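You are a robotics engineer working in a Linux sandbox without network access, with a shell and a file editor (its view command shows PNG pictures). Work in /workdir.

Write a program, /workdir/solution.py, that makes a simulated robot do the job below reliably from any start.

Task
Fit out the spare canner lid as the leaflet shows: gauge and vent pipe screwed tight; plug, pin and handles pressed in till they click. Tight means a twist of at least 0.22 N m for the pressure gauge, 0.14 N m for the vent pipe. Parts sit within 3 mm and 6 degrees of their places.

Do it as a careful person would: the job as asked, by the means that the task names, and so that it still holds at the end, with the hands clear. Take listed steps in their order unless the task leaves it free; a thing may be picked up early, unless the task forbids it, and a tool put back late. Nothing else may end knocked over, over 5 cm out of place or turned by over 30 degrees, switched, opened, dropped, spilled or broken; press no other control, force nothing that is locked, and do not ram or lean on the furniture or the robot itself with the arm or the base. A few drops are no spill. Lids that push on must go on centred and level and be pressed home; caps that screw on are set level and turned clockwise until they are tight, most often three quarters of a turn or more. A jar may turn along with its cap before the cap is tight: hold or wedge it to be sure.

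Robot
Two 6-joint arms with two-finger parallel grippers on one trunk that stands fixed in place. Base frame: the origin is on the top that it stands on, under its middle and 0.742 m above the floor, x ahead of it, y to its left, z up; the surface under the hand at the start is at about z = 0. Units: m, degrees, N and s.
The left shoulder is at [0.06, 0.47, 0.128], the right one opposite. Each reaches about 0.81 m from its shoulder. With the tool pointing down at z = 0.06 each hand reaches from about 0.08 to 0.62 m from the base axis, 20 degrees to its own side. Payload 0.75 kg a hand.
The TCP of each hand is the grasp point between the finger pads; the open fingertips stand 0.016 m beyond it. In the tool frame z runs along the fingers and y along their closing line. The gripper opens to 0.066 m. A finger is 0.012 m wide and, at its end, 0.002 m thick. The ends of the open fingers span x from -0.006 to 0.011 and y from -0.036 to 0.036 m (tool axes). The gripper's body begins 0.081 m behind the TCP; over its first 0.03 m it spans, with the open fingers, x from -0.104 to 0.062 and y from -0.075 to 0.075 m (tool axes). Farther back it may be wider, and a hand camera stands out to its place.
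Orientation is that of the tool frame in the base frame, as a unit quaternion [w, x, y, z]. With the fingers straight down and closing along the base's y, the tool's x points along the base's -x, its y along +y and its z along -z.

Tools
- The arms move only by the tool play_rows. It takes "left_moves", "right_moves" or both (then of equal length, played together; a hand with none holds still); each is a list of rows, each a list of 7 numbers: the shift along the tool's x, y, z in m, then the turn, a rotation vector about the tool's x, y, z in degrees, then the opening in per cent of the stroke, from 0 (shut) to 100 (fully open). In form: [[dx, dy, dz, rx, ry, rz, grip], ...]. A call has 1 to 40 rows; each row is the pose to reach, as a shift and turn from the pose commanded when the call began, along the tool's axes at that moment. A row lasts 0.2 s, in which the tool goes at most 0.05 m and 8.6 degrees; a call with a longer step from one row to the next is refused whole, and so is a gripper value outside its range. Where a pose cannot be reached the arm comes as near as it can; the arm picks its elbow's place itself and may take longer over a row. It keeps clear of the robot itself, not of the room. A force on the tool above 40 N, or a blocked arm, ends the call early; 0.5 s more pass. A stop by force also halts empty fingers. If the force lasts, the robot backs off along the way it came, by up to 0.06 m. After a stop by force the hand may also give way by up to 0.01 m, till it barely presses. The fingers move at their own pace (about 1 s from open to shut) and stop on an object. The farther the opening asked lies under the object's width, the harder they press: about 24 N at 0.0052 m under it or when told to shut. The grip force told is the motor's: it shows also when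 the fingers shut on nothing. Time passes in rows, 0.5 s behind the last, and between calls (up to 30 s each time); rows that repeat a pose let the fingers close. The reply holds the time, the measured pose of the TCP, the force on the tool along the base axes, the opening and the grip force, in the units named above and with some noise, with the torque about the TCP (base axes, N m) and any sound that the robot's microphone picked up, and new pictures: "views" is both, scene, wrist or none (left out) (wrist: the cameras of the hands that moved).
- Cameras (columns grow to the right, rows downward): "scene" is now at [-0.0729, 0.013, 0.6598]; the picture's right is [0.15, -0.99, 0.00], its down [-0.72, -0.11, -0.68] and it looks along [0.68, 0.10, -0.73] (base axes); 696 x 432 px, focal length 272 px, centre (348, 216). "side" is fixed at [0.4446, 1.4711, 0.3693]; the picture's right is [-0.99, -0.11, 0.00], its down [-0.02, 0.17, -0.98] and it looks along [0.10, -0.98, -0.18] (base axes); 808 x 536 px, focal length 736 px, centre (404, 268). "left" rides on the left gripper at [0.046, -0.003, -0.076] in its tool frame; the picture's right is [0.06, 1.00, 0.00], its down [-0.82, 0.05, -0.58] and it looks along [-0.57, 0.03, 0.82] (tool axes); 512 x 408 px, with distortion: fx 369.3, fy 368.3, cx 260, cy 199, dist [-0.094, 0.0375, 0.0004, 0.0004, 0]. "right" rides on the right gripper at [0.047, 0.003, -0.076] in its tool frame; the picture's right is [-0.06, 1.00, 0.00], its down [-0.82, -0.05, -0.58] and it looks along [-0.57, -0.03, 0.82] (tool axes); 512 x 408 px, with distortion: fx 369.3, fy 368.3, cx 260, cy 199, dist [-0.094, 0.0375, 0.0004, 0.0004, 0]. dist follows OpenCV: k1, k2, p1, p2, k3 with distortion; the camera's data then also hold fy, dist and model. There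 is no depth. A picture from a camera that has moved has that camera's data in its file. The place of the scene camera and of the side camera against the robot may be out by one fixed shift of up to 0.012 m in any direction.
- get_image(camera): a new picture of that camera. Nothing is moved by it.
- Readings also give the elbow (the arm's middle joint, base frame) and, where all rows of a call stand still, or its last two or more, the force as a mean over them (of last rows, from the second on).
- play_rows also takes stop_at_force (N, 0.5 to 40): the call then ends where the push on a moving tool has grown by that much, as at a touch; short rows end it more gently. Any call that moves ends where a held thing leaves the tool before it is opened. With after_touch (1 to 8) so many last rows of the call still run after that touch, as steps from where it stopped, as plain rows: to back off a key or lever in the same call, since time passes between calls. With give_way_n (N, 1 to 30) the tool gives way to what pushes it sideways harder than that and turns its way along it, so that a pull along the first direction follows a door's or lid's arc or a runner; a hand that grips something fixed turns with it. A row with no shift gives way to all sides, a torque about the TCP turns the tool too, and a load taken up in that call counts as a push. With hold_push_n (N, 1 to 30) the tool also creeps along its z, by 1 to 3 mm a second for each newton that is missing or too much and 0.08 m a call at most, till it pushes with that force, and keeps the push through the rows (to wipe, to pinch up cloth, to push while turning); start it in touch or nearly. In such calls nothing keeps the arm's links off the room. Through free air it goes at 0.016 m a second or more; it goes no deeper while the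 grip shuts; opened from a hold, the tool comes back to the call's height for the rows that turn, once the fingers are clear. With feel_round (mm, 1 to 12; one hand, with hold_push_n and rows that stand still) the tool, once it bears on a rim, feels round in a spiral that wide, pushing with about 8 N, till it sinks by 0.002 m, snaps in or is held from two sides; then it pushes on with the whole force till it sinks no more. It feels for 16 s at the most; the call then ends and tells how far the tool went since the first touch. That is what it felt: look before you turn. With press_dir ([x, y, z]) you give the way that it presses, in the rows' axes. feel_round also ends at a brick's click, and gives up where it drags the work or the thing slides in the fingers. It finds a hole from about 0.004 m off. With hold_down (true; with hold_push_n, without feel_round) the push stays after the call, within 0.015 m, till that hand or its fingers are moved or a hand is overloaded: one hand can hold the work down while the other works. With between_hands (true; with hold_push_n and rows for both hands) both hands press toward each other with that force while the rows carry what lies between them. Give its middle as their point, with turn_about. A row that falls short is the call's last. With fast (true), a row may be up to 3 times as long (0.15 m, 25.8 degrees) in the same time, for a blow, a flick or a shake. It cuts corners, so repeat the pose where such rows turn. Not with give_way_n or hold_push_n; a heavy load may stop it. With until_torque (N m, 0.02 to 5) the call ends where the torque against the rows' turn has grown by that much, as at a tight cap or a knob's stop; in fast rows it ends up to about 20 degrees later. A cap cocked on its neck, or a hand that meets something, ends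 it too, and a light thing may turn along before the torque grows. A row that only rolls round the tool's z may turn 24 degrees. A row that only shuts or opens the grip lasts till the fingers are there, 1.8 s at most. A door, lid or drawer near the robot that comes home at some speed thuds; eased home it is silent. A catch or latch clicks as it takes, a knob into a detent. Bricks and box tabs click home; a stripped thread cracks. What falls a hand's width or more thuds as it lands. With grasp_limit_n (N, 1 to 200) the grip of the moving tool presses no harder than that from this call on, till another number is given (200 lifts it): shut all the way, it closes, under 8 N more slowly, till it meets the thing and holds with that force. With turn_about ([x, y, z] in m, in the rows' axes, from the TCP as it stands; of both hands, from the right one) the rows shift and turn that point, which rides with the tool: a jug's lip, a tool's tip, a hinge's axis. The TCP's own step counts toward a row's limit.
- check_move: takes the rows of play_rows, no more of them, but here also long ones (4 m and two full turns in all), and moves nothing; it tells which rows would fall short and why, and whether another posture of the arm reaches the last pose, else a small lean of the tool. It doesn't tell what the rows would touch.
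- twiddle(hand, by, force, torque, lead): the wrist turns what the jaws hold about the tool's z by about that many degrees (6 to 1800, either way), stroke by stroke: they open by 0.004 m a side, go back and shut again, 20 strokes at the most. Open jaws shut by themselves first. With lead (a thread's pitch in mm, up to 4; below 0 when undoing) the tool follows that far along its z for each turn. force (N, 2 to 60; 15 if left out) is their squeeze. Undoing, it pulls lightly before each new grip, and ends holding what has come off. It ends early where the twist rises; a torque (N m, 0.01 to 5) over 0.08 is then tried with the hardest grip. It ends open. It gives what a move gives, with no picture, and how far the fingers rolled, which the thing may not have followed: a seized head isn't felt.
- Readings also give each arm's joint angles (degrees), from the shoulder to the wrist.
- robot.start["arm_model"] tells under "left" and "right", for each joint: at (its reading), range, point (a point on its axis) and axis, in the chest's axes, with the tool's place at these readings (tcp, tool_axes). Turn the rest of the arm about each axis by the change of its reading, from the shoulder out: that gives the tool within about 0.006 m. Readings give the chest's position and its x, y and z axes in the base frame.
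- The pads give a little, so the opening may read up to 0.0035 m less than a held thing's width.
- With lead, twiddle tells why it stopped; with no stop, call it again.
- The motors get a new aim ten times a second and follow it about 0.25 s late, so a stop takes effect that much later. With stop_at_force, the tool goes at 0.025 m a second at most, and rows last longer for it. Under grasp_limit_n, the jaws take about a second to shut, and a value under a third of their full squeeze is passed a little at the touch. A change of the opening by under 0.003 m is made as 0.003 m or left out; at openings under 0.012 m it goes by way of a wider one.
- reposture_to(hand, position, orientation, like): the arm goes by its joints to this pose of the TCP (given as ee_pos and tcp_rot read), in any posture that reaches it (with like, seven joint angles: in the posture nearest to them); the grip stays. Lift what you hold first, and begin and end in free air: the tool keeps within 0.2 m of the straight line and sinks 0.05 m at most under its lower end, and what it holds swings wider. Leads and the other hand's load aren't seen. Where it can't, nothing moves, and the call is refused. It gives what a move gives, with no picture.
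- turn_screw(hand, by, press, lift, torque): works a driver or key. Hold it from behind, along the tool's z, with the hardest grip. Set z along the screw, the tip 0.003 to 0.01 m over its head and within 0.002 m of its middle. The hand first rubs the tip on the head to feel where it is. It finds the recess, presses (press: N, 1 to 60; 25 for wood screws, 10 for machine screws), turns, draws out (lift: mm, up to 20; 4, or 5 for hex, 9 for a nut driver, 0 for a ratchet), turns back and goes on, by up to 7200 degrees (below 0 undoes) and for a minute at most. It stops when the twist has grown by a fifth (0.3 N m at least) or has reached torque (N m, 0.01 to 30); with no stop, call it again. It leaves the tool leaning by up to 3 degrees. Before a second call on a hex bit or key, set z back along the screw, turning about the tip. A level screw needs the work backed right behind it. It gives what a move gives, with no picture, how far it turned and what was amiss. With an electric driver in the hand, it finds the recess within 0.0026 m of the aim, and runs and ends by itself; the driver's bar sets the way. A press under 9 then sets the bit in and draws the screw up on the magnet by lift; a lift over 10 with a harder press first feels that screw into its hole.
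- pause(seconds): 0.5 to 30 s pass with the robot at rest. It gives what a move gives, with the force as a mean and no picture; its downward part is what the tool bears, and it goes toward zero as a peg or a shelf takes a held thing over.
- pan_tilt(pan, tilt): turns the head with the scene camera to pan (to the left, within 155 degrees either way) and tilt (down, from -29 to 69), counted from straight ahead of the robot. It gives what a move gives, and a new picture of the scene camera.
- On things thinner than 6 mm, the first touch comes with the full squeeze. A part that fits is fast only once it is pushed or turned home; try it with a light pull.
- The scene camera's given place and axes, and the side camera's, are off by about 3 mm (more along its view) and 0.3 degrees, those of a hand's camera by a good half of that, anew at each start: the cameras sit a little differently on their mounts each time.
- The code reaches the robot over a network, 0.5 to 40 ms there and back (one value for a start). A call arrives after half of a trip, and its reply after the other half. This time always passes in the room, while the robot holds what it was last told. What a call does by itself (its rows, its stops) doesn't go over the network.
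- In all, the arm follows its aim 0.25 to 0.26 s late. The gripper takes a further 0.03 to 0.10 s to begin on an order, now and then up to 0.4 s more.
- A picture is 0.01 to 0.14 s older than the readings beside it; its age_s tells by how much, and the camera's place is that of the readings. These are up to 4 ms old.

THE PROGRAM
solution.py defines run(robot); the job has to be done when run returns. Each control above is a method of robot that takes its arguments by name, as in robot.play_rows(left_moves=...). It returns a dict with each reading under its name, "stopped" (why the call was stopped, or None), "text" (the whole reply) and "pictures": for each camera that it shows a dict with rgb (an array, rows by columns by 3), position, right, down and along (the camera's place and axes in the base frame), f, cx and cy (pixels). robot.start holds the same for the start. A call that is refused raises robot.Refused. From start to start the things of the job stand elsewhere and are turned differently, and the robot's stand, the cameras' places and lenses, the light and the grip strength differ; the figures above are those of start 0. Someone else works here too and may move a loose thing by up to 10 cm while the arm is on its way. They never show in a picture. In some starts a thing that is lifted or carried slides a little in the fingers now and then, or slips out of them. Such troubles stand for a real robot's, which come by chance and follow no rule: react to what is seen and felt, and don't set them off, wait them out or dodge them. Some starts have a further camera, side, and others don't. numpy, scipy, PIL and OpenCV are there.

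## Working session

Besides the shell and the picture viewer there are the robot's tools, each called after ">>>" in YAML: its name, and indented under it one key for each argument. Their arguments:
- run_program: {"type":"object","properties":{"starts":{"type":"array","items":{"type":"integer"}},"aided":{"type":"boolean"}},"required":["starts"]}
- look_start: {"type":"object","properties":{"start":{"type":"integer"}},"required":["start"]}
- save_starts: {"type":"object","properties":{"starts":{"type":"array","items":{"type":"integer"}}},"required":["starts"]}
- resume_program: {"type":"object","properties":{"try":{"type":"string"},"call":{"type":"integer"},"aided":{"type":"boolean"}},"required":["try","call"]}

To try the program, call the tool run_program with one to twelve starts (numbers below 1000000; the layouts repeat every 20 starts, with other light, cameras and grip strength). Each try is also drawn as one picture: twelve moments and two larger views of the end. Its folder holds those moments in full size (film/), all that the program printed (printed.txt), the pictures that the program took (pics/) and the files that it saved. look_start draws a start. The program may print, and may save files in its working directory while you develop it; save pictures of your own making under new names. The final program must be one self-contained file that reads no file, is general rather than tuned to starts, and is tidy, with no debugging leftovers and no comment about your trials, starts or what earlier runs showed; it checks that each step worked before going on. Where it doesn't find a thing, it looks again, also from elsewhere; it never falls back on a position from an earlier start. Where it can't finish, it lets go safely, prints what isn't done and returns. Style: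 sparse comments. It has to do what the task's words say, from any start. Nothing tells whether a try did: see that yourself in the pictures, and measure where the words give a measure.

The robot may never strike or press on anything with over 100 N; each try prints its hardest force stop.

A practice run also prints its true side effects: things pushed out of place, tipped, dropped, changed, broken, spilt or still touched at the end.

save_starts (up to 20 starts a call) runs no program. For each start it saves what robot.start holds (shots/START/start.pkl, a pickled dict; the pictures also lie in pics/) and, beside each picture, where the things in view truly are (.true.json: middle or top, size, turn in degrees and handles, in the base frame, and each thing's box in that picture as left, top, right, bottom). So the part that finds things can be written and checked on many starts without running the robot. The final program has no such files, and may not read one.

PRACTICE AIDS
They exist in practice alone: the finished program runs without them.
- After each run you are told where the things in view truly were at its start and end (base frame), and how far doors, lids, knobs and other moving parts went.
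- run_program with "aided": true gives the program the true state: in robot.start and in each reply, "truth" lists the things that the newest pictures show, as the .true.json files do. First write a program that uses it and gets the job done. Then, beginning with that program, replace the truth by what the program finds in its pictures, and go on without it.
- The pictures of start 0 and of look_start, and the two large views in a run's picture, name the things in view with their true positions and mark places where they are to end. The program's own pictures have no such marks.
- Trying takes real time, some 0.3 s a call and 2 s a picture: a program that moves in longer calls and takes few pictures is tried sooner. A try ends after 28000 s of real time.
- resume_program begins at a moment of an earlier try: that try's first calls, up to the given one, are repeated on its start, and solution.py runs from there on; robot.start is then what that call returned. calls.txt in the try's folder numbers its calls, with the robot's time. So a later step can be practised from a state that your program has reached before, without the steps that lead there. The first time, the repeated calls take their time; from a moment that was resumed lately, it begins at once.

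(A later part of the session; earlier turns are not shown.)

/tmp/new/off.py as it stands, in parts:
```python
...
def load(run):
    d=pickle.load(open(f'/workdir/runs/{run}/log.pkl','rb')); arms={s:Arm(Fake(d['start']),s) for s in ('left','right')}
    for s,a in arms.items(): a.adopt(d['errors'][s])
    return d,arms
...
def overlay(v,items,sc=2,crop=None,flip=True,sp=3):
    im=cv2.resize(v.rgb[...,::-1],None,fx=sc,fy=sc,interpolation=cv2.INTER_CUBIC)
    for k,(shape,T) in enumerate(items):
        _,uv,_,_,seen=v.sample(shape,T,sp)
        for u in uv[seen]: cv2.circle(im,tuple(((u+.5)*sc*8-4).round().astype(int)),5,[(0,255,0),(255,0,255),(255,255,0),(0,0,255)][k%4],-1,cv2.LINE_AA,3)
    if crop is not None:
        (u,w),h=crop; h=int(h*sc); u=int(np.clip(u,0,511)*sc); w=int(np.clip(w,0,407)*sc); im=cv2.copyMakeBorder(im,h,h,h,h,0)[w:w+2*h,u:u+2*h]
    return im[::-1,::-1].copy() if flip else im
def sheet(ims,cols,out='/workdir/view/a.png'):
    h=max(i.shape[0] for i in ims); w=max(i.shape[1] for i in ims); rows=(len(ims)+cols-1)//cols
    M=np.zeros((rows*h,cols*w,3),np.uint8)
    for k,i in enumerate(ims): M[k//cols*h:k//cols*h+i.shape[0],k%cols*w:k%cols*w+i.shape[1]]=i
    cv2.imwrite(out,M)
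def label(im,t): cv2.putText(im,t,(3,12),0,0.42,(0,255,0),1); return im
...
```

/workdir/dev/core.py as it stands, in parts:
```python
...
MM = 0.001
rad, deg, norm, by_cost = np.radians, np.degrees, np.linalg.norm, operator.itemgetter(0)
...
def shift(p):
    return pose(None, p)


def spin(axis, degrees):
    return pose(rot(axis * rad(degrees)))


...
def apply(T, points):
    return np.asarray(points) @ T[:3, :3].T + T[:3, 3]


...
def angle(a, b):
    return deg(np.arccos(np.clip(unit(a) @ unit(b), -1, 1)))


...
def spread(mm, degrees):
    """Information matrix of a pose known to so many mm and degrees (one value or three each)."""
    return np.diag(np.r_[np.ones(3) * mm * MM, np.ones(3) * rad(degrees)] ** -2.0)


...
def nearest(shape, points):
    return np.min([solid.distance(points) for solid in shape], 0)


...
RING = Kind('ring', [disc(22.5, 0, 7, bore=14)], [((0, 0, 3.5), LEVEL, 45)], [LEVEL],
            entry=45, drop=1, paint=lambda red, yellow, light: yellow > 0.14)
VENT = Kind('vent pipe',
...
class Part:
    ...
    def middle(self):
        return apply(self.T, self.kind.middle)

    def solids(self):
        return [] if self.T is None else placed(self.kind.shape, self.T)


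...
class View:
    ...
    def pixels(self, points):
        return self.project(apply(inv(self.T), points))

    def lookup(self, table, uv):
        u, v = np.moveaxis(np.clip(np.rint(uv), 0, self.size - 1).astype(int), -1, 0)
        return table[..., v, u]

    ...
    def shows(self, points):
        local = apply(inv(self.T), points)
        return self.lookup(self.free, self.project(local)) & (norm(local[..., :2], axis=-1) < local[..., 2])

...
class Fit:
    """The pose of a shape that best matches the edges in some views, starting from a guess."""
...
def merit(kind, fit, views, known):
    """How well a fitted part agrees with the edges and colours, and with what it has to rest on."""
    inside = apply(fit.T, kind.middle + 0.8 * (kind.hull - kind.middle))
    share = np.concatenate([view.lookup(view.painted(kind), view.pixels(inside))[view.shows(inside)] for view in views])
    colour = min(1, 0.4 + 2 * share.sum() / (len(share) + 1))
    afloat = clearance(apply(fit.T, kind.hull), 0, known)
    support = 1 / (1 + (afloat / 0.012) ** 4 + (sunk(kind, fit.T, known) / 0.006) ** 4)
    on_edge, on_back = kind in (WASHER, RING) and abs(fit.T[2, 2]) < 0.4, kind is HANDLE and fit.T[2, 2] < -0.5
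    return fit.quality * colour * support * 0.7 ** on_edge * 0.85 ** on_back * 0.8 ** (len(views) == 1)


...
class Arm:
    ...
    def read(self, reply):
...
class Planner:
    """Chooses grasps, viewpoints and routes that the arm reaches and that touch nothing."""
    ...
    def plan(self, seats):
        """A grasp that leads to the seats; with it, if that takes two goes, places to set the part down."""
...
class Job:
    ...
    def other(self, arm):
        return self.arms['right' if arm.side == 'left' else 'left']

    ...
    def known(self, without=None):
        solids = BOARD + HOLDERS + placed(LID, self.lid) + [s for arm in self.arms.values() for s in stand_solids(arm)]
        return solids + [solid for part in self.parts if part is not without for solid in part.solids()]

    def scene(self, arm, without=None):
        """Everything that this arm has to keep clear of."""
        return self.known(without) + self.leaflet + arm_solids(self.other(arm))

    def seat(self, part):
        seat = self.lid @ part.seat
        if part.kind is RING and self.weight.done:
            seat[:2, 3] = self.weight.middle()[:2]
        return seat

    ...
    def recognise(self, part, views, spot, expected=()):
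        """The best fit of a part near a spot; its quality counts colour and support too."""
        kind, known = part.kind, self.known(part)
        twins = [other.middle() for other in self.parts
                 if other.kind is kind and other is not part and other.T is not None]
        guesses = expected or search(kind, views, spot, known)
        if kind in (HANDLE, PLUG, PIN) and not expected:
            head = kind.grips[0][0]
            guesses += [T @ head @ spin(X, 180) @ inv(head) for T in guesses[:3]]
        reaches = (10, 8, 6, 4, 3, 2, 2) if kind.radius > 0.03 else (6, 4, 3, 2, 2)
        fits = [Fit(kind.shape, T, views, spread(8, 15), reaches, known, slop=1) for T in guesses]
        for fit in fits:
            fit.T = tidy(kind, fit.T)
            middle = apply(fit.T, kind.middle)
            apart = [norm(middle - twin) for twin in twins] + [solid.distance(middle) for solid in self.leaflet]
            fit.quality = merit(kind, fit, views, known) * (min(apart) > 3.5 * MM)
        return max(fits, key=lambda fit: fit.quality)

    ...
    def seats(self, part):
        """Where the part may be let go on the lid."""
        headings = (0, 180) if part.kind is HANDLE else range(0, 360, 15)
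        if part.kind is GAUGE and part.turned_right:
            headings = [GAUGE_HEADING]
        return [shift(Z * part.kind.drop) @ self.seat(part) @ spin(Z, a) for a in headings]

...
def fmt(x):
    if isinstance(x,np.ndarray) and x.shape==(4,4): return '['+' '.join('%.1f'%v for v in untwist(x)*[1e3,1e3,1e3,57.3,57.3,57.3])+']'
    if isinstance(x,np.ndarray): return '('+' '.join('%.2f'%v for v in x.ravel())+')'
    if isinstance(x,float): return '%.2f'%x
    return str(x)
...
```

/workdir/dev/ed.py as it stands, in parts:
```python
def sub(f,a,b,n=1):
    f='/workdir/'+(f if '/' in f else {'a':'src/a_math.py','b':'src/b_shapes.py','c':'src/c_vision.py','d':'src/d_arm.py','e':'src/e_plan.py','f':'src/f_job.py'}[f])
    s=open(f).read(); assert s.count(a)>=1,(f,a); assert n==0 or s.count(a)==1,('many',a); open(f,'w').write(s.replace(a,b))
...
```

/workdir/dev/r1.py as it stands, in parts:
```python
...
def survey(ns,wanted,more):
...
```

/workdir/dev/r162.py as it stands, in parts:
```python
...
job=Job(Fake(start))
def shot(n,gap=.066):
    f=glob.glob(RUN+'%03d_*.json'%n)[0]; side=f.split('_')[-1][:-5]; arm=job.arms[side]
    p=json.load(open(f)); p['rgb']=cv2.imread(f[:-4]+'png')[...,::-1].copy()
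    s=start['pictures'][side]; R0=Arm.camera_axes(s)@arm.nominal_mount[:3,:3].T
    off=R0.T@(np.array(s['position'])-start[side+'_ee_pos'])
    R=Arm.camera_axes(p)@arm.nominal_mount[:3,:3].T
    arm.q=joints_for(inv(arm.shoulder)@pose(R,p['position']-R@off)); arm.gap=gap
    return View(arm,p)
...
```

```bash
cd /workdir; python3 - <<'E'
import re
p='src/f_job.py'; s=open(p).read()
old="""        kind, known = part.kind, self.known(part)
        twins = [other.middle() for other in self.parts
                 if other.kind is kind and other is not part and other.T is not None]
"""
new="""        kind, known = part.kind, self.known(part)
        others = [other for other in self.parts if other is not part and other.T is not None]
        twins = [other.middle() for other in others if other.kind is kind]
        taken = self.leaflet + [solid for other in others if not other.placed for solid in other.solids()]
"""
assert old in s; s=s.replace(old,new)
old="""            fit.quality = merit(kind, fit, views, known) * (min(apart) > 3.5 * MM)
"""
new="""            unshared = (nearest(taken, apply(fit.T, kind.hull)) > MM).mean()
            fit.quality = merit(kind, fit, views, known) * (min(apart) > 3.5 * MM) * unshared
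"""
assert old in s; s=s.replace(old,new)
open(p,'w').write(s)
E
cd dev; cat ../src/[a-y]_*.py logger.py > core.py
cat > r2.py <<'E'
from r1 import *
p=job.parts[2]; survey((579,581,583,586,590,592),p,0)
for q in job.parts[2:6]+[job.parts[8]]: print(q.kind.name, q.T is not None and fmt(q.middle()*1e3))
vs=[shot(n) for n in (595,597,599)]; f=job.recognise(p,vs,np.array([24,237,33])*MM)
print('second'); p.T=None
survey((649,651,653,655,657,660,663,666,669),p,.05)
for q in job.parts[2:6]+[job.parts[8]]: print(q.kind.name, q.T is not None and fmt(q.middle()*1e3))
vs=[shot(n) for n in (672,674,676)]; f=job.recognise(p,vs,np.array([24,237,33])*MM)
E
time python3 r2.py 2>&1 | tail -60; grep -n "get_image\|left" ../runs/075_start162/calls.txt | sed -n 1,3p; ls ../runs/075_start162/pics | grep png | awk -F_ '$1>960' | tr '\n' ' '
```

```text
0|34|0   suspect ring (-175.00 237.00 20.00) 3 0.18 (-173.03 244.72 24.97)
   rec ring 3 (29.00 213.00 20.00) -> (24.79 235.92 25.09) tilt 6 q 0.34 n 444
0|35|0   suspect ring (29.00 213.00 20.00) 3 0.34 (24.79 235.92 25.09)
   rec ring 3 (137.00 365.00 20.00) -> (131.78 378.85 20.28) tilt 88 q 0.27 n 322
0|37|0   suspect ring (137.00 365.00 20.00) 3 0.27 (131.78 378.85 20.28)
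0|37|0 sight ring (0.45) (127.06 379.37 20.16)
   rec ring 3 (24.07 320.19 22.34) -> (24.45 320.92 22.56) tilt 1 q 0.70 n 321
0|38|0   suspect ring (24.07 320.19 22.34) 3 0.70 (24.45 320.92 22.56)
   rec ring 3 (-163.00 229.00 20.00) -> (-149.08 248.49 30.69) tilt 77 q 0.17 n 343
0|39|0   suspect ring (-163.00 229.00 20.00) 3 0.17 (-149.08 248.49 30.69)
   rec ring 3 (165.00 365.00 20.00) -> (145.47 367.14 27.92) tilt 75 q 0.20 n 301
0|41|0   suspect ring (165.00 365.00 20.00) 3 0.20 (145.47 367.14 27.92)
   rec ring 2 (141.00 297.00 20.00) -> (157.15 310.05 35.14) tilt 59 q 0.54 n 226
0|42|0   suspect ring (141.00 297.00 20.00) 2 0.54 (157.15 310.05 35.14)
   rec ring 3 (-175.00 237.00 20.00) -> (-173.03 244.72 24.97) tilt 83 q 0.18 n 374
0|44|0   suspect ring (-175.00 237.00 20.00) 3 0.18 (-173.03 244.72 24.97)
   rec ring 3 (29.00 213.00 20.00) -> (24.79 235.92 25.09) tilt 6 q 0.34 n 444
0|46|0   suspect ring (29.00 213.00 20.00) 3 0.34 (24.79 235.92 25.09)
   rec ring 2 (149.00 401.00 20.00) -> (132.28 381.32 21.71) tilt 88 q 0.16 n 170
0|47|0   suspect ring (149.00 401.00 20.00) 2 0.16 (132.28 381.32 21.71)
   rec ring 2 (133.00 297.00 20.00) -> (150.99 317.23 30.85) tilt 59 q 0.22 n 211
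0|47|0   suspect ring (133.00 297.00 20.00) 2 0.22 (150.99 317.23 30.85)
   rec ring 3 (121.00 397.00 20.00) -> (131.71 379.08 20.40) tilt 88 q 0.22 n 226
0|49|0   suspect ring (121.00 397.00 20.00) 3 0.22 (131.71 379.08 20.40)
0|49|0 sight ring (0.70 0.54) (24.45 320.92 22.56)
0|51|0   suspect weight (107.46 304.02 36.77) 2 0.68 (106.66 303.48 36.28)
0|53|0   suspect weight (109.00 301.00 20.00) 3 0.67 (107.68 303.19 35.06)
0|56|0   suspect weight (-175.00 253.00 20.00) 3 0.33 (-154.24 266.90 28.56)
0|58|0   suspect weight (145.00 309.00 20.00) 2 0.22 (151.38 301.66 24.97)
0|61|0   suspect weight (-111.00 297.00 20.00) 3 0.26 (-126.21 286.78 21.99)
0|63|0   suspect weight (113.00 337.00 20.00) 2 0.23 (100.62 312.14 35.32)
0|63|0 sight weight (0.68 0.67) (106.66 303.48 36.28)
0|68|0   suspect handle (-142.70 278.37 20.80) 3 0.69 (-142.53 278.18 21.35)
0|72|0   suspect handle (-123.00 281.00 20.00) 2 0.73 (-142.86 278.16 21.98)
0|72|0 sight handle (0.73 0.69) (-142.86 278.16 21.98)
   rec vent pipe 3 (110.00 235.00 32.00) -> (100.85 230.13 12.00) tilt 82 q 0.06 n 170
0|74|0   suspect vent pipe (110.00 235.00 32.00) 4 0.06 (100.85 230.13 12.00)
   rec vent pipe 3 (161.00 357.00 20.00) -> (137.98 380.05 8.74) tilt 102 q 0.24 n 216
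0|76|0   suspect vent pipe (161.00 357.00 20.00) 3 0.24 (137.98 380.05 8.74)
   rec vent pipe 3 (-143.00 349.00 20.00) -> (-147.45 340.20 33.40) tilt 161 q 0.30 n 230
0|78|0   suspect vent pipe (-143.00 349.00 20.00) 4 0.30 (-147.45 340.20 33.40)
   rec vent pipe 2 (161.00 385.00 20.00) -> (143.96 387.38 19.37) tilt 8 q 0.36 n 192
0|79|0   suspect vent pipe (161.00 385.00 20.00) 2 0.36 (143.96 387.38 19.37)
   rec vent pipe 3 (-179.00 257.00 20.00) -> (-170.04 254.61 17.80) tilt 175 q 0.12 n 177
0|82|0   suspect vent pipe (-179.00 257.00 20.00) 3 0.12 (-170.04 254.61 17.80)
   rec vent pipe 3 (-11.00 -31.00 60.65) -> (2.65 -4.23 41.62) tilt 164 q 0.01 n 52
0|84|0   suspect vent pipe (-11.00 -31.00 60.65) 3 0.01 (2.65 -4.23 41.62)
   rec vent pipe 2 (61.00 21.00 60.65) -> (73.34 25.11 51.21) tilt 105 q 0.01 n 130
0|86|0   suspect vent pipe (61.00 21.00 60.65) 2 0.01 (73.34 25.11 51.21)
   rec vent pipe 3 (25.00 213.00 20.00) -> (25.70 235.55 30.24) tilt 9 q 0.65 n 332
0|87|0   suspect vent pipe (25.00 213.00 20.00) 3 0.65 (25.70 235.55 30.24)
   rec vent pipe 2 (61.00 -7.00 60.65) -> (51.38 3.14 57.63) tilt 93 q 0.05 n 196
0|89|0   suspect vent pipe (61.00 -7.00 60.65) 2 0.05 (51.38 3.14 57.63)
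0|89|0 sight vent pipe (0.65) (25.70 235.55 30.24)
vent pipe (25.70 235.55 30.24)
weight (106.66 303.48 36.28)
ring (127.06 379.37 20.16)
ring (24.45 320.92 22.56)
handle (-142.86 278.16 21.98)
   rec vent pipe 3 (24.00 237.00 33.00) -> (24.92 235.49 33.98) tilt 2 q 0.63 n 430
1027_left.png 1029_left.png 1031_left.png 1033_left.png 1035_left.png 1037_left.png 1041_left.png 1043_left.png 1046_left.png 1048_left.png 1050_left.png 1052_left.png 1054_left.png 1056_left.png 1058_left.png 1060_left.png 1062_left.png 1064_left.png 1066_left.png 1068_left.png 1070_left.png 1074_left.png 1077_left.png 1080_left.png 1082_left.png 1084_left.png 1086_left.png 1088_left.png 1090_left.png 1092_left.png 1095_left.png 1097_left.png 1099_left.png 1102_right.png 1104_right.png 1107_right.png 1110_right.png 1112_right.png 1115_right.png 1118_right.png 1120_right.png 1124_right.png 1126_right.png 1128_right.png 1131_right.png 1133_right.png 1136_right.png 1139_right.png 1142_right.png 1146_left.png 1150_left.png 1152_left.png 1154_left.png 1156_left.png 1159_left.png 1161_left.png 1163_left.png 1165_left.png 1167_left.png 1169_left.png 1171_left.png 1174_left.png 1176_left.png 1178_left.png 1180_left.png 1183_left.png 1185_left.png 1188_right.png 1190_right.png 1193_right.png 1195_right.png 1197_right.png 1199_right.png 1201_right.png 1203_right.png 1206_right.png 1211_right.png 1214_right.png 1216_right.png 1218_right.png 1220_right.png 1222_right.png 1224_right.png 1226_right.png 1228_right.png 1230_right.png 1232_right.png 1234_right.png 1236_right.png 1238_right.png 1240_right.png 1242_right.png 1244_right.png 1246_right.png 1250_right.png 1252_right.png 1254_right.png 1256_right.png 1258_right.png 1260_right.png 1262_right.png 1264_right.png 1266_right.png 1270_left.png 1273_left.png 1275_left.png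 1277_left.png 1279_left.png 1282_left.png 1286_left.png 1288_left.png 1291_left.png 1293_left.png 1296_left.png 1298_left.png 1300_left.png 1302_left.png 1304_left.png 1306_left.png 1308_left.png 1310_left.png 1312_left.png 1314_left.png 1316_left.png 1319_left.png 967_left.png 969_left.png 971_left.png 973_left.png 976_left.png 978_left.png 982_left.png 989_left.png 991_left.png 
real	1m31.870s
user	1m30.656s
sys	0m0.698s
```

```bash
cd /workdir/dev; cat > r3.py <<'E'
from r162 import *
ims=[]
for n in (581,583,586,595,597,599,672,674,676,687,690,692):
    try: v=shot(n)
    except Exception as e: print(n,e); continue
    T=shift((.0245,.236,.020))
    uv=v.pixels(np.array([.0245,.236,.025]))
    ims.append(label(overlay(v,[],3,crop=(uv,65)),str(n)))
sheet(ims,4)
E
python3 r3.py; python3 - <<'E'
import json
t=json.load(open('/workdir/shots/162/pics/000_scene.true.json')) if False else None
import glob
f=glob.glob('/workdir/shots/162/**/*scene.true.json',recursive=True); print(f)
for e in json.load(open(f[0])) if isinstance(json.load(open(f[0])),list) else json.load(open(f[0])).values(): print(e)
E
```

```text
['/workdir/shots/162/pics/000_scene.true.json']
0.0
[{'name': 'gauge washer', 'centre': [0.345, -0.315, 0.022], 'size': [0.027, 0.027, 0.004], 'yaw': -90.0, 'tilt': 0, 'foot_top_z': [0.02, 0.024], 'box': [368, 177, 377, 185]}, {'name': 'regulator weight', 'centre': [0.353, 0.298, 0.037], 'size': [0.042, 0.042, 0.05], 'yaw': 14.0, 'tilt': 0, 'foot_top_z': [0.012, 0.062], 'box': [535, 311, 554, 328]}, {'name': 'weight ring', 'centre': [0.27, 0.23, 0.024], 'size': [0.045, 0.045, 0.007], 'yaw': -90.0, 'tilt': 0, 'foot_top_z': [0.02, 0.027], 'box': [532, 272, 550, 289]}, {'name': 'weight ring', 'centre': [0.27, 0.315, 0.024], 'size': [0.045, 0.045, 0.007], 'yaw': -90.0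, 'tilt': 0, 'foot_top_z': [0.02, 0.027], 'box': [559, 293, 577, 310]}, {'name': 'pressure gauge', 'centre': [0.414, -0.383, 0.019], 'size': [0.056, 0.023, 0.078], 'yaw': 54.0, 'tilt': 100, 'foot_top_z': [-0.004, 0.042], 'box': [326, 174, 353, 193]}, {'name': 'vent pipe', 'centre': [0.381, 0.375, 0.014], 'size': [0.027, 0.027, 0.04], 'yaw': 158.0, 'tilt': 90, 'foot_top_z': [0.0, 0.027], 'box': [557, 340, 569, 357]}, {'name': 'safety plug', 'centre': [0.367, -0.207, 0.022], 'size': [0.022, 0.022, 0.019], 'yaw': -97.0, 'tilt': 0, 'foot_top_z': [0.012, 0.031], 'box': [391, 203, 399, 211]}, {'name': 'lock pin', 'centre': [0.452, -0.235, 0.008], 'size': [0.015, 0.015, 0.025], 'yaw': 104.0, 'tilt': 90, 'foot_top_z': [-0.002, 0.017], 'box': [365, 218, 372, 227]}, {'name': 'lid handle', 'centre': [0.103, 0.273, 0.023], 'size': [0.03, 0.09, 0.022], 'yaw': 131.0, 'tilt': 0, 'foot_top_z': [0.012, 0.034], 'box': [578, 234, 597, 266]}, {'name': 'lid handle', 'centre': [0.154, -0.339, 0.023], 'size': [0.03, 0.09, 0.022], 'yaw': -117.0, 'tilt': 0, 'foot_top_z': [0.012, 0.034], 'box': [392, 129, 423, 148]}, {'name': 'spare canner lid', 'centre': [0.245, -0.005, 0.042], 'size': [0.352, 0.27, 0.059], 'yaw': -90.0, 'tilt': 0, 'foot_top_z': [0.012, 0.071], 'box': [422, 180, 534, 268]}, {'name': 'canner board', 'centre': [0.255, -0.005, 0.016], 'size': [0.72, 0.32, 0.032], 'yaw': -90.0, 'tilt': 0, 'foot_top_z': [0.0, 0.032], 'box': [344, 127, 613, 353]}, {'name': 'canner leaflet', 'centre': [0.538, 0.199, 0.133], 'size': [0.42, 0.193, 0.265], 'yaw': -90.0, 'tilt': 0, 'foot_top_z': [0.0, 0.265], 'box': [384, 270, 563, 432]}]
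```

View /workdir/view/a.png

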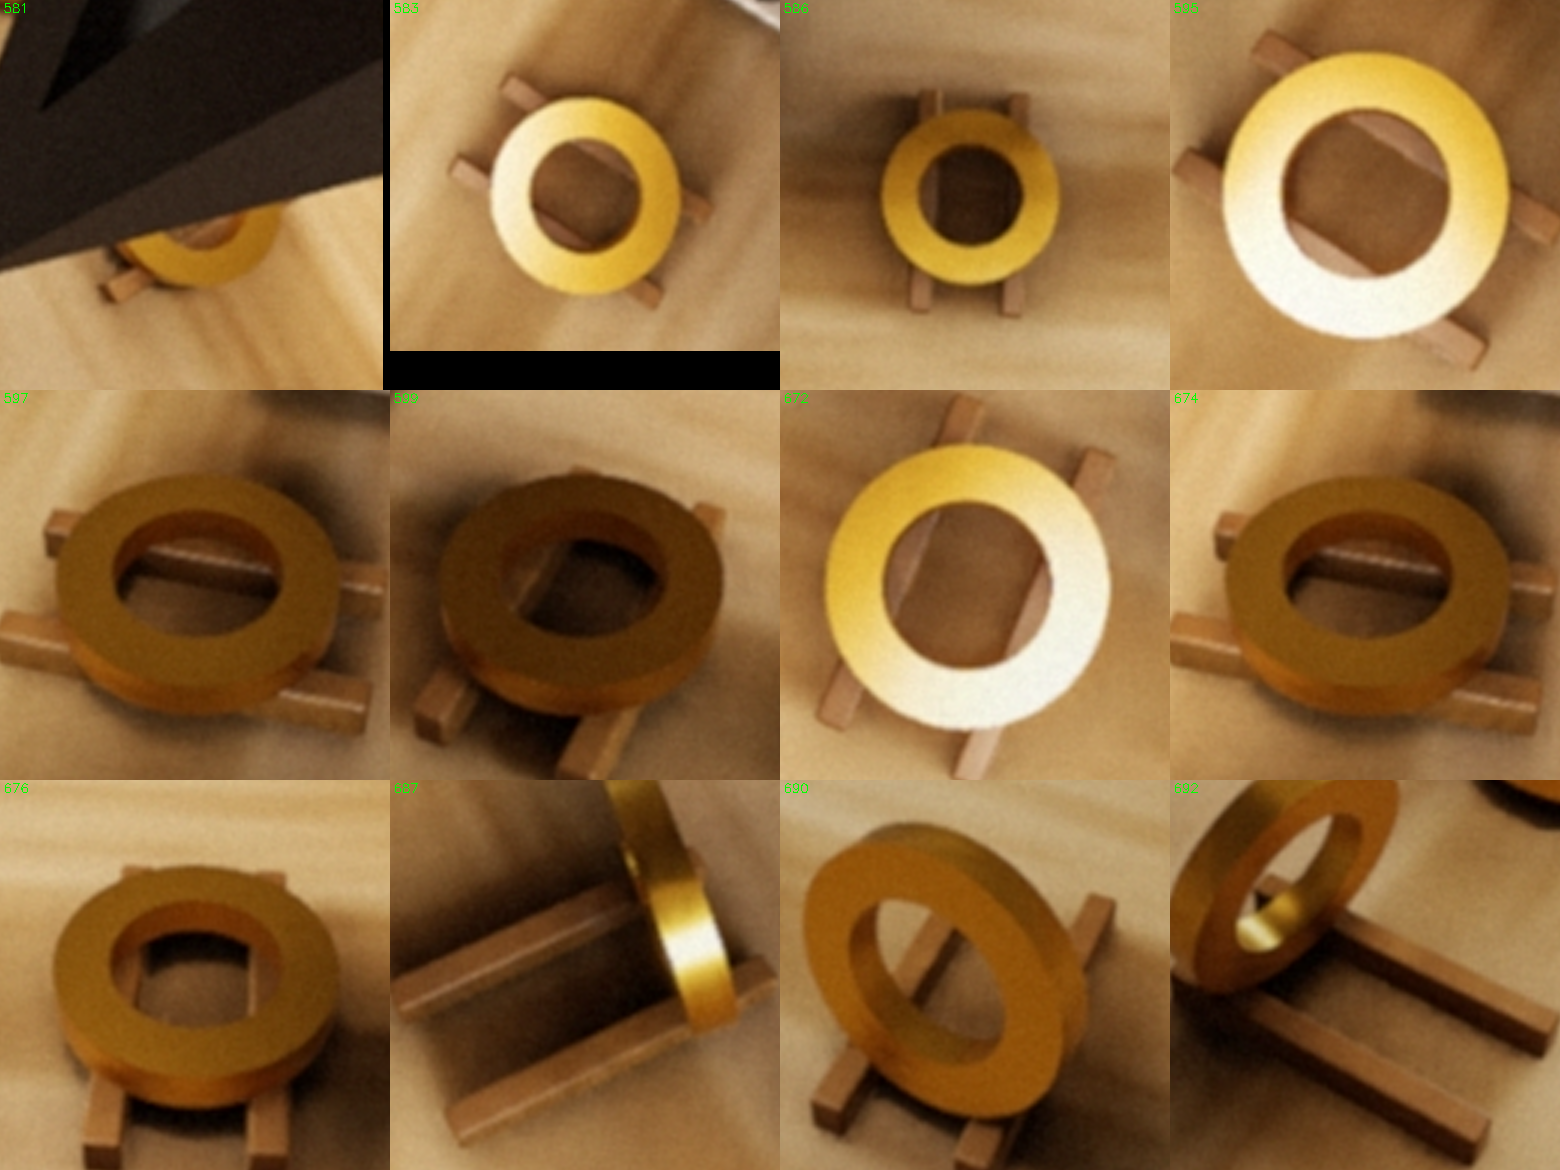

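```bash
cd /workdir/dev; python3 r2.py > /tmp/r2.txt 2>&1; grep -v suspect /tmp/r2.txt | head -75
```

```text
   rec ring 2 (25.00 235.00 23.50) -> (24.14 235.87 23.03) tilt 19 q 0.82 n 281
0|2|0 sight ring (0.82) (24.14 235.87 23.03)
   rec ring 2 (25.00 320.00 23.50) -> (24.07 320.19 22.34) tilt 1 q 0.75 n 209
0|3|0 sight ring (0.75) (24.07 320.19 22.34)
0|6|0 sight weight (0.74) (107.46 304.02 36.77)
0|11|0 sight handle (0.79) (-142.70 278.37 20.80)
   rec vent pipe 2 (110.00 235.00 32.00) -> (125.54 235.18 8.26) tilt 102 q 0.14 n 118
   rec vent pipe 2 (139.00 379.00 20.00) -> (136.85 381.64 9.45) tilt 92 q 0.52 n 157
   rec vent pipe 1 (167.00 379.00 20.00) -> (145.18 381.11 11.84) tilt 92 q 0.34 n 108
   rec vent pipe 2 (111.00 367.00 20.00) -> (135.52 380.76 10.80) tilt 87 q 0.43 n 163
   rec vent pipe 3 (3.00 231.00 20.00) -> (26.52 237.71 33.34) tilt 21 q 0.43 n 197
   rec vent pipe 2 (-109.00 303.00 20.00) -> (-116.26 301.52 33.77) tilt 20 q 0.10 n 129
   rec vent pipe 2 (111.00 375.00 20.00) -> (135.18 380.68 11.45) tilt 86 q 0.40 n 163
   rec vent pipe 3 (143.00 411.00 20.00) -> (158.31 396.10 11.22) tilt 89 q 0.48 n 160
0|24|0 sight vent pipe (0.52 0.48 0.43) (136.85 381.64 9.45)
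vent pipe (136.85 381.64 9.45)
weight (107.46 304.02 36.77)
ring (24.14 235.87 23.03)
ring (24.07 320.19 22.34)
handle (-142.70 278.37 20.80)
   rec vent pipe 3 (24.00 237.00 33.00) -> (25.17 235.00 34.94) tilt 9 q 0.30 n 377
second
   rec ring 3 (24.14 235.87 23.03) -> (24.87 236.02 24.90) tilt 7 q 0.34 n 429
   rec ring 3 (133.00 385.00 20.00) -> (130.96 377.81 18.81) tilt 87 q 0.25 n 301
   rec ring 3 (161.00 377.00 20.00) -> (141.37 369.50 28.85) tilt 73 q 0.29 n 284
   rec ring 2 (105.00 377.00 20.00) -> (127.06 379.37 20.16) tilt 65 q 0.45 n 226
   rec ring 3 (137.00 393.00 20.00) -> (131.21 378.27 19.01) tilt 88 q 0.27 n 327
   rec ring 3 (-175.00 237.00 20.00) -> (-173.03 244.72 24.97) tilt 83 q 0.18 n 374
   rec ring 3 (29.00 213.00 20.00) -> (24.79 235.92 25.09) tilt 6 q 0.34 n 444
   rec ring 3 (137.00 365.00 20.00) -> (131.78 378.85 20.28) tilt 88 q 0.27 n 322
0|41|0 sight ring (0.45) (127.06 379.37 20.16)
   rec ring 3 (24.07 320.19 22.34) -> (24.45 320.92 22.56) tilt 1 q 0.70 n 321
   rec ring 3 (-163.00 229.00 20.00) -> (-149.08 248.49 30.69) tilt 77 q 0.17 n 343
   rec ring 3 (165.00 365.00 20.00) -> (145.47 367.14 27.92) tilt 75 q 0.20 n 301
   rec ring 2 (141.00 297.00 20.00) -> (157.15 310.05 35.14) tilt 59 q 0.54 n 226
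   rec ring 3 (-175.00 237.00 20.00) -> (-173.03 244.72 24.97) tilt 83 q 0.18 n 374
   rec ring 3 (29.00 213.00 20.00) -> (24.79 235.92 25.09) tilt 6 q 0.34 n 444
   rec ring 2 (149.00 401.00 20.00) -> (132.28 381.32 21.71) tilt 88 q 0.16 n 170
   rec ring 2 (133.00 297.00 20.00) -> (150.99 317.23 30.85) tilt 59 q 0.22 n 211
   rec ring 3 (121.00 397.00 20.00) -> (131.71 379.08 20.40) tilt 88 q 0.22 n 226
0|53|0 sight ring (0.70 0.54) (24.45 320.92 22.56)
0|67|0 sight weight (0.68 0.67) (106.66 303.48 36.28)
0|76|0 sight handle (0.73 0.69) (-142.86 278.16 21.98)
   rec vent pipe 3 (110.00 235.00 32.00) -> (100.85 230.13 12.00) tilt 82 q 0.06 n 170
   rec vent pipe 3 (161.00 357.00 20.00) -> (137.98 380.05 8.74) tilt 102 q 0.24 n 216
   rec vent pipe 3 (-143.00 349.00 20.00) -> (-147.45 340.20 33.40) tilt 161 q 0.30 n 230
   rec vent pipe 2 (161.00 385.00 20.00) -> (143.96 387.38 19.37) tilt 8 q 0.36 n 192
   rec vent pipe 3 (-179.00 257.00 20.00) -> (-170.04 254.61 17.80) tilt 175 q 0.12 n 177
   rec vent pipe 3 (-11.00 -31.00 60.65) -> (2.65 -4.23 41.62) tilt 164 q 0.01 n 52
   rec vent pipe 2 (61.00 21.00 60.65) -> (73.34 25.11 51.21) tilt 105 q 0.01 n 130
   rec vent pipe 3 (25.00 213.00 20.00) -> (25.70 235.55 30.24) tilt 9 q 0.65 n 332
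   rec vent pipe 2 (61.00 -7.00 60.65) -> (51.38 3.14 57.63) tilt 93 q 0.05 n 196
0|91|0 sight vent pipe (0.65) (25.70 235.55 30.24)
vent pipe (25.70 235.55 30.24)
weight (106.66 303.48 36.28)
ring (127.06 379.37 20.16)
ring (24.45 320.92 22.56)
handle (-142.86 278.16 21.98)
   rec vent pipe 3 (24.00 237.00 33.00) -> (24.92 235.49 33.98) tilt 2 q 0.63 n 430
```

```bash
cd /workdir/dev; cat > r4.py <<'E'
from r162 import *
ims=[]
T0=shift((.025,.235,.020))
known=job.known()
for ns in ((579,581,583,586,590,592),(649,651,653,655,657,660,663,666,669),(595,597,599),(672,674,676)):
    vs=[(n,shot(n)) for n in ns]
    vs=[(n,v) for n,v in vs if v.shows(T0[:3,3])]
    for n,v in vs:
        f=Fit(RING.shape,T0,[v],spread(8,15),(6,4,3,2,2),known,slop=1)
        print(n,'q %.2f n %d'%(f.quality,f.count),fmt(f.T[:3,3]*1e3),'tilt %.0f'%angle(f.T[:3,2],Z),'dist %.2f'%norm(v.T[:3,3]-T0[:3,3]))
        ims.append(label(overlay(v,[(RING.shape,T0),(RING.shape,f.T)],3,crop=(v.pixels(T0[:3,3]),55)),str(n)))
    f=Fit(RING.shape,T0,[v for n,v in vs][:3],spread(8,15),(6,4,3,2,2),known,slop=1)
    print('all q %.2f merit %.2f'%(f.quality,merit(RING,f,[v for n,v in vs][:3],known)),fmt(f.T[:3,3]*1e3),'tilt %.0f'%angle(f.T[:3,2],Z))
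sheet(ims,5)
E
python3 r4.py
```

```text
583 q 0.79 n 133 (23.44 236.39 19.56) tilt 7 dist 0.29
586 q 0.79 n 128 (24.70 235.31 19.28) tilt 4 dist 0.29
all q 0.80 merit 0.80 (23.99 235.95 19.55) tilt 6
653 q 0.75 n 139 (24.51 235.90 19.62) tilt 5 dist 0.30
655 q 0.74 n 134 (24.66 236.84 20.87) tilt 6 dist 0.30
660 q 0.78 n 137 (25.53 235.88 21.45) tilt 3 dist 0.29
all q 0.77 merit 0.33 (24.86 236.26 21.00) tilt 5
595 q 0.82 n 213 (24.43 235.68 21.48) tilt 7 dist 0.18
597 q 0.72 n 239 (23.91 235.25 20.28) tilt 1 dist 0.18
599 q 0.73 n 240 (23.87 235.55 19.99) tilt 1 dist 0.18
all q 0.73 merit 0.73 (24.05 235.52 20.54) tilt 1
672 q 0.82 n 213 (25.05 235.17 21.28) tilt 6 dist 0.19
674 q 0.72 n 240 (23.84 235.49 20.33) tilt 1 dist 0.18
676 q 0.70 n 239 (24.85 235.43 20.21) tilt 1 dist 0.18
all q 0.73 merit 0.73 (24.63 235.39 20.61) tilt 1
```

View /workdir/view/a.png

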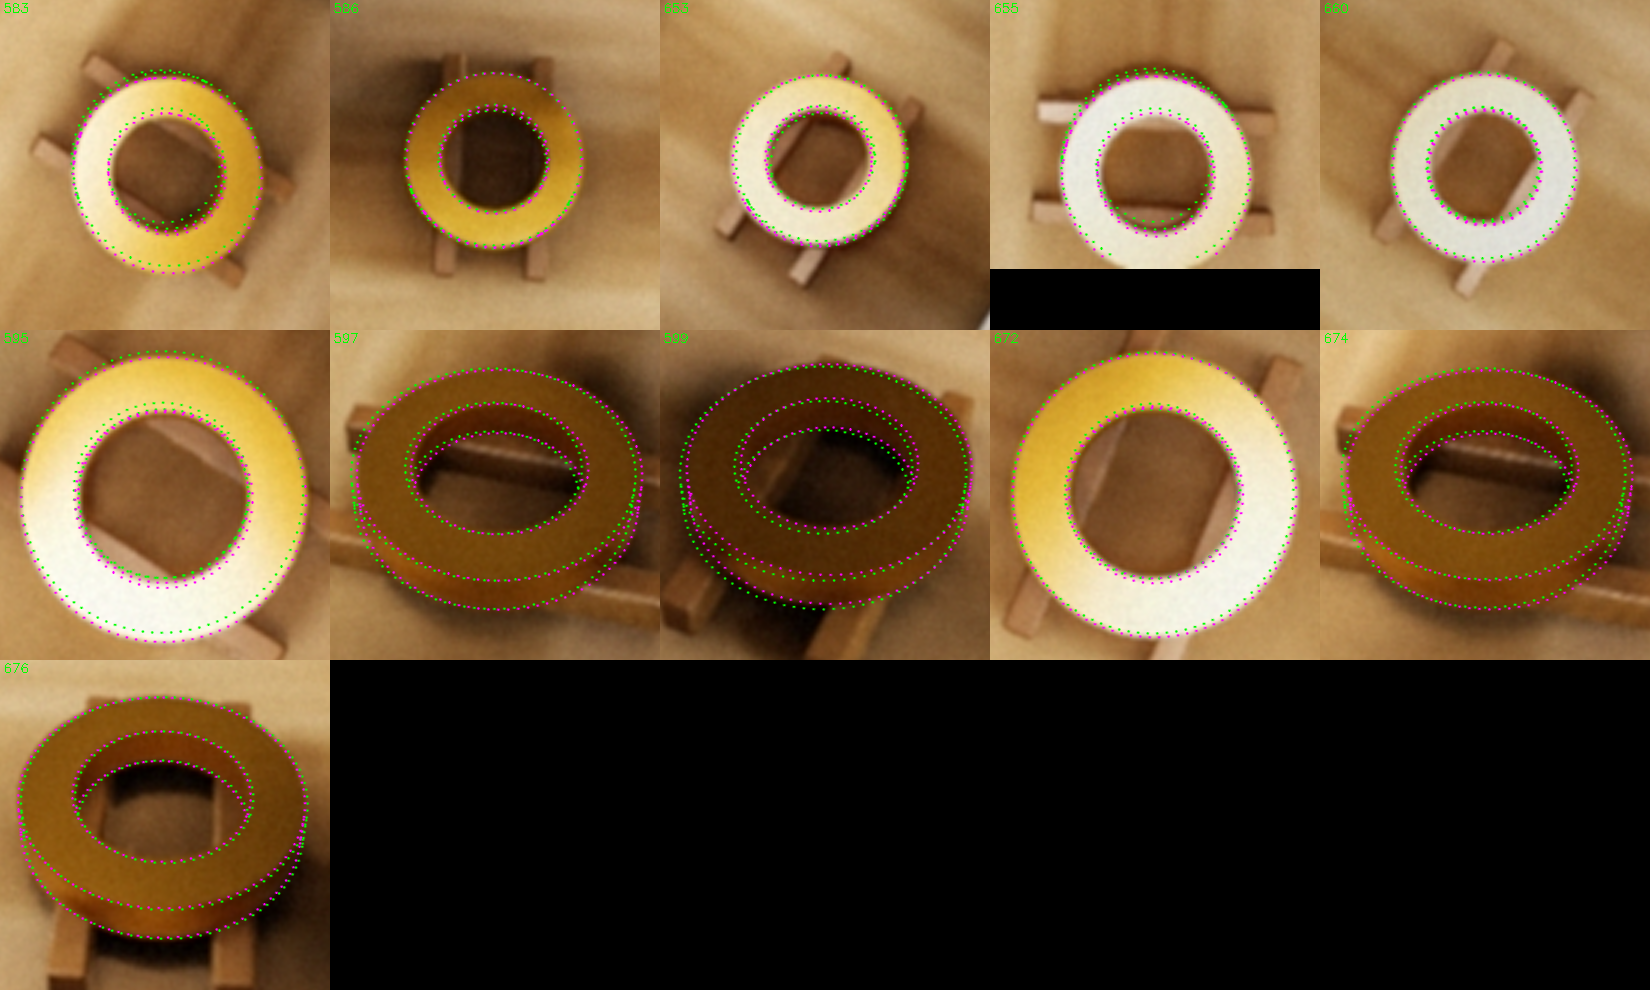

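```bash
cd /workdir/dev; cat > r5.py <<'E'
from r162 import *
T0=shift((.025,.2358,.020))
for n in (583,586,653,655,660,595,597,672):
    v=shot(n); r,g,b=v.smooth.transpose(2,0,1); tot=r+g+b+30; L=tot/np.median(tot[v.free])
    P=apply(T0,np.array([(np.cos(a)*.018,np.sin(a)*.018,.007) for a in np.arange(0,6.28,.3)])); uv=v.pixels(P)
    print(n,'light',np.percentile(v.lookup(L,uv),[0,50,100]).round(2),'yellow',np.percentile(v.lookup((g-b)/tot,uv),[0,50,100]).round(2),'frac>1.5 %.3f >1.7 %.3f'%((L[v.free]>1.5).mean(),(L[v.free]>1.7).mean()),'yellow frac %.2f'%((g-b)/tot>.14)[v.free].mean())
for k in (2,3): job.parts[k].T=job.seat(job.parts[k]); job.parts[k].done=job.parts[k].placed=True
job.parts[8].T=shift((-.1428,.278,.012))@spin(Z,41)
p=job.parts[5]
job.parts[4].T=job.seat(job.parts[4]); job.parts[4].done=job.parts[4].placed=True
for ns in ((687,690,692),(1033,1035,1037)):
    vs=[shot(n) for n in ns]
    f=job.recognise(p,vs,np.array([.01,.235,.04])); print(ns,f.quality,fmt(apply(f.T,RING.middle)*1e3),f.T[:3,2])
    p.T=f.T
    for cramped in (False,True):
        pl=Planner(job,job.arms['left'],p,cramped); t=time.time()
        g,places=pl.plan(job.seats(p)); print(cramped,g and g.key,places and len(places),time.time()-t)
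    p.T=None
E
python3 r5.py; sed -n '/^96[0-9] /,/^1045 /p' ../runs/075_start162/calls.txt | cut -c1-110 | head -90
```

```text
583 light [0.85 1.13 1.47] yellow [0.04 0.21 0.27] frac>1.5 0.002 >1.7 0.000 yellow frac 0.11
586 light [0.5  0.74 1.03] yellow [0.24 0.27 0.28] frac>1.5 0.004 >1.7 0.000 yellow frac 0.15
653 light [1.23 1.41 1.5 ] yellow [0.04 0.07 0.15] frac>1.5 0.009 >1.7 0.000 yellow frac 0.13
655 light [1.47 1.55 1.61] yellow [0.01 0.03 0.06] frac>1.5 0.023 >1.7 0.000 yellow frac 0.09
660 light [1.53 1.59 1.63] yellow [0.01 0.03 0.04] frac>1.5 0.026 >1.7 0.000 yellow frac 0.23
595 light [1.1  1.38 1.6 ] yellow [0.01 0.1  0.23] frac>1.5 0.023 >1.7 0.000 yellow frac 0.11
597 light [0.44 0.52 0.55] yellow [0.24 0.26 0.27] frac>1.5 0.027 >1.7 0.002 yellow frac 0.17
672 light [1.02 1.45 1.64] yellow [0.02 0.09 0.26] frac>1.5 0.013 >1.7 0.000 yellow frac 0.10
(687, 690, 692) 0.5117099788718418 (9.97 235.74 40.40) [-0.9685  0.1746  0.1775]
0|53|0 plan ring 3.67 (0, -25, 2.5, 0) direct
False (0, -25, 2.5, 0) None 50.251457929611206
0|106|0 plan ring 3.67 (0, -25, 2.5, 0) direct
True (0, -25, 2.5, 0) None 53.050416469573975
(1033, 1035, 1037) 0.5135894212331166 (10.02 235.31 40.21) [-0.9716  0.1801  0.1535]
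0|165|0 plan ring 3.75 (0, -25, 2.5, 0) direct
False (0, -25, 2.5, 0) None 53.623119831085205
0|216|0 plan ring 3.75 (0, -25, 2.5, 0) direct
True (0, -25, 2.5, 0) None 50.25390124320984
960 1504.8 s play_rows
961 1505.9 s play_rows
962 1507.0 s play_rows
963 1508.2 s play_rows
964 1510.3 s play_rows
965 1512.1 s play_rows
966 1513.2 s play_rows
967 1513.9 s play_rows
968 1521.5 s play_rows
969 1522.2 s play_rows
970 1525.8 s play_rows
971 1526.5 s play_rows
972 1530.1 s play_rows
973 1530.8 s play_rows
974 1538.4 s play_rows
975 1539.1 s play_rows
976 1544.7 s play_rows
977 1545.4 s play_rows
978 1581.3 s play_rows
979 1582.7 s play_rows
980 1585.9 s play_rows
981 1586.6 s play_rows
982 1589.0 s play_rows
983 1589.7 s play_rows
984 1592.1 s play_rows
985 1592.8 s play_rows
986 1596.2 s play_rows
987 1596.9 s play_rows
988 1603.5 s play_rows
989 1604.2 s play_rows
990 1611.0 s play_rows
991 1611.7 s play_rows
992 1614.5 s play_rows
993 1615.2 s play_rows
994 1618.8 s play_rows
995 1619.5 s play_rows
996 1623.5 s play_rows
997 1624.2 s play_rows
998 1648.6 s play_rows
999 1649.3 s play_rows
1000 1653.1 s play_rows
1001 1653.8 s play_rows
1002 1658.0 s play_rows
1003 1658.7 s play_rows
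1004 1665.3 s play_rows
1005 1666.0 s play_rows
1006 1669.6 s play_rows
1007 1670.3 s play_rows
1008 1674.3 s play_rows
1009 1675.0 s play_rows
1010 1675.1 s check_move
1011 1679.2 s play_rows
1012 1680.0 s play_rows
1013 1688.6 s play_rows
1014 1693.1 s play_rows
1015 1693.8 s play_rows
1016 1702.4 s play_rows
1017 1705.9 s play_rows
1018 1706.7 s play_rows
1019 1730.3 s play_rows
1020 1731.0 s play_rows
1021 1736.4 s play_rows
1022 1737.1 s play_rows
1023 1742.3 s play_rows
1024 1743.0 s play_rows
1025 1752.8 s play_rows
1026 1753.5 s play_rows
1027 1759.3 s play_rows
1028 1760.0 s play_rows
1029 1766.6 s play_rows
1030 1767.3 s play_rows
1031 1775.6 s play_rows
1032 1776.3 s play_rows
1033 1783.1 s play_rows
1034 1783.9 s play_rows
1035 1788.0 s play_rows
1036 1788.8 s play_rows
1037 1800.6 s play_rows
1038 1805.0 s play_rows
1039 1805.7 s play_rows
1040 1812.3 s play_rows
1041 1813.0 s play_rows
1042 1821.6 s play_rows
1043 1823.3 s play_rows
1044 1824.1 s play_rows
1045 1832.7 s play_rows
```

```bash
cd /workdir; python3 - <<'E'
p='src/b_shapes.py'; s=open(p).read()
old="entry=45, drop=1, paint=lambda red, yellow, light: yellow > 0.14)"
new="entry=45, drop=1, paint=lambda red, yellow, light: (yellow > 0.14) | (light > 1.4))  # brass may glare"
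assert old in s; s=s.replace(old,new); open(p,'w').write(s)
p='src/c_vision.py'; s=open(p).read()
old="0.7 ** on_edge"; new="0.8 ** on_edge"
assert old in s; s=s.replace(old,new); open(p,'w').write(s)
E
cd dev; cat ../src/[a-y]_*.py logger.py > core.py
cat > r6.py <<'E'
from r1 import *
for k in (2,3,4): job.parts[k].T=job.seat(job.parts[k]); job.parts[k].done=job.parts[k].placed=True
p=job.parts[5]
ns=eval(sys.argv[1]); survey(ns,p,.05); print(p.leads)
E
(python3 r2.py > /tmp/r2.txt 2>&1 &
python3 r6.py "(1046,1048,1050,1052,1054,1056,1058,1060,1062)" > /tmp/r6a.txt 2>&1 &
python3 r6.py "(1150,1152,1154,1156,1159,1161,1163,1165,1167,1169,1171)" > /tmp/r6b.txt 2>&1 &
python3 r6.py "(1015,1018,1020,1022,1024,1027,1029,1031)" > /tmp/r6c.txt 2>&1 &
wait); grep -v "suspect\|rec " /tmp/r2.txt; tail -3 /tmp/r2.txt | head -1; for f in a b c; do echo $f; grep -v suspect /tmp/r6$f.txt | tail -15; done; ls ../runs/075_start162/pics | grep png | awk -F_ '$1>990 && $1<1045' | tr '\n' ' '
```

```text
0|2|0 sight ring (0.82) (24.14 235.87 23.03)
0|4|0 sight ring (0.75) (24.07 320.19 22.34)
0|9|0 sight weight (0.74) (107.46 304.02 36.77)
0|16|0 sight handle (0.79) (-142.70 278.37 20.80)
0|31|0 sight vent pipe (0.52 0.48 0.43) (136.85 381.64 9.45)
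vent pipe (136.85 381.64 9.45)
weight (107.46 304.02 36.77)
ring (24.14 235.87 23.03)
ring (24.07 320.19 22.34)
handle (-142.70 278.37 20.80)
second
0|35|0 sight ring (0.78) (24.88 236.01 24.98)
0|48|0 sight ring (0.70) (24.45 320.92 22.56)
0|66|0 sight weight (0.68 0.68) (106.67 303.46 36.25)
0|75|0 sight handle (0.73 0.69) (-142.86 278.16 21.98)
0|89|0 sight vent pipe (0.58 0.57 0.57) (135.45 381.34 11.20)
vent pipe (135.45 381.34 11.20)
weight (106.67 303.46 36.25)
ring (24.88 236.01 24.98)
ring (24.45 320.92 22.56)
handle (-142.86 278.16 21.98)
ring (24.45 320.92 22.56)
a
   rec ring 3 (25.00 320.00 23.50) -> (29.99 330.70 20.65) tilt 70 q 0.24 n 247
   rec ring 1 (-167.00 237.00 20.00) -> (-146.59 251.89 36.08) tilt 60 q 0.26 n 116
   rec ring 2 (-183.00 265.00 20.00) -> (-166.05 271.00 19.99) tilt 74 q 0.24 n 232
   rec ring 1 (305.00 -35.00 20.00) -> (287.95 -37.58 22.63) tilt 88 q 0.18 n 107
   rec ring 2 (-179.00 245.00 20.00) -> (-174.83 244.09 21.74) tilt 88 q 0.25 n 172
   rec ring 2 (-183.00 273.00 20.00) -> (-167.18 272.43 16.80) tilt 66 q 0.23 n 220
   rec ring 3 (-3.00 269.00 20.00) -> (16.26 248.79 18.42) tilt 66 q 0.15 n 256
   rec ring 1 (-19.00 77.00 60.65) -> (-0.68 70.76 75.65) tilt 2 q 0.63 n 58
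   rec ring 1 (-171.00 217.00 20.00) -> (-152.20 235.32 38.14) tilt 61 q 0.21 n 120
0|19|0 sight ring (0.63) (-0.68 70.76 75.65)
0|28|0 sight handle (0.77) (-142.54 278.30 22.21)
[array([-0.0007,  0.0708,  0.0757])]
b
   rec ring 3 (25.00 320.00 23.50) -> (30.72 311.84 20.26) tilt 56 q 0.23 n 221
   rec ring 1 (-175.00 241.00 20.00) -> (-154.03 250.37 24.71) tilt 60 q 0.18 n 128
   rec ring 1 (-187.00 269.00 20.00) -> (-166.47 290.88 19.67) tilt 63 q 0.55 n 121
   rec ring 3 (177.00 -7.00 20.00) -> (168.89 13.06 31.38) tilt 78 q 0.45 n 325
   rec ring 3 (-11.00 65.00 60.65) -> (-3.57 71.25 79.66) tilt 1 q 0.68 n 122
   rec ring 3 (-11.00 37.00 60.65) -> (-3.55 61.40 60.36) tilt 33 q 0.06 n 150
   rec ring 1 (-171.00 217.00 20.00) -> (-151.42 222.23 29.01) tilt 81 q 0.27 n 135
0|19|0 sight ring (0.68 0.55 0.45) (-3.57 71.25 79.66)
0|45|0 sight handle (0.59) (-143.54 280.00 19.39)
[array([-0.0036,  0.0713,  0.0797]), array([-0.1665,  0.2909,  0.0197]), array([0.1689, 0.0131, 0.0314])]
c
Traceback (most recent call last):
  File "/workdir/dev/r6.py", line 4, in <module>
    ns=eval(sys.argv[1]); survey(ns,p,.05); print(p.leads)
                          ~~~~~~^^^^^^^^^^
  File "/workdir/dev/r1.py", line 3, in survey
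    arm=job.arms['left']; views=[shot(n) for n in ns]
                                 ~~~~^^^
  File "/workdir/dev/r162.py", line 7, in shot
    f=glob.glob(RUN+'%03d_*.json'%n)[0]; side=f.split('_')[-1][:-5]; arm=job.arms[side]
      ~~~~~~~~~~~~~~~~~~~~~~~~~~~~~~^^^
IndexError: list index out of range
1027_left.png 1029_left.png 1031_left.png 1033_left.png 1035_left.png 1037_left.png 1041_left.png 1043_left.png 991_left.png 
```

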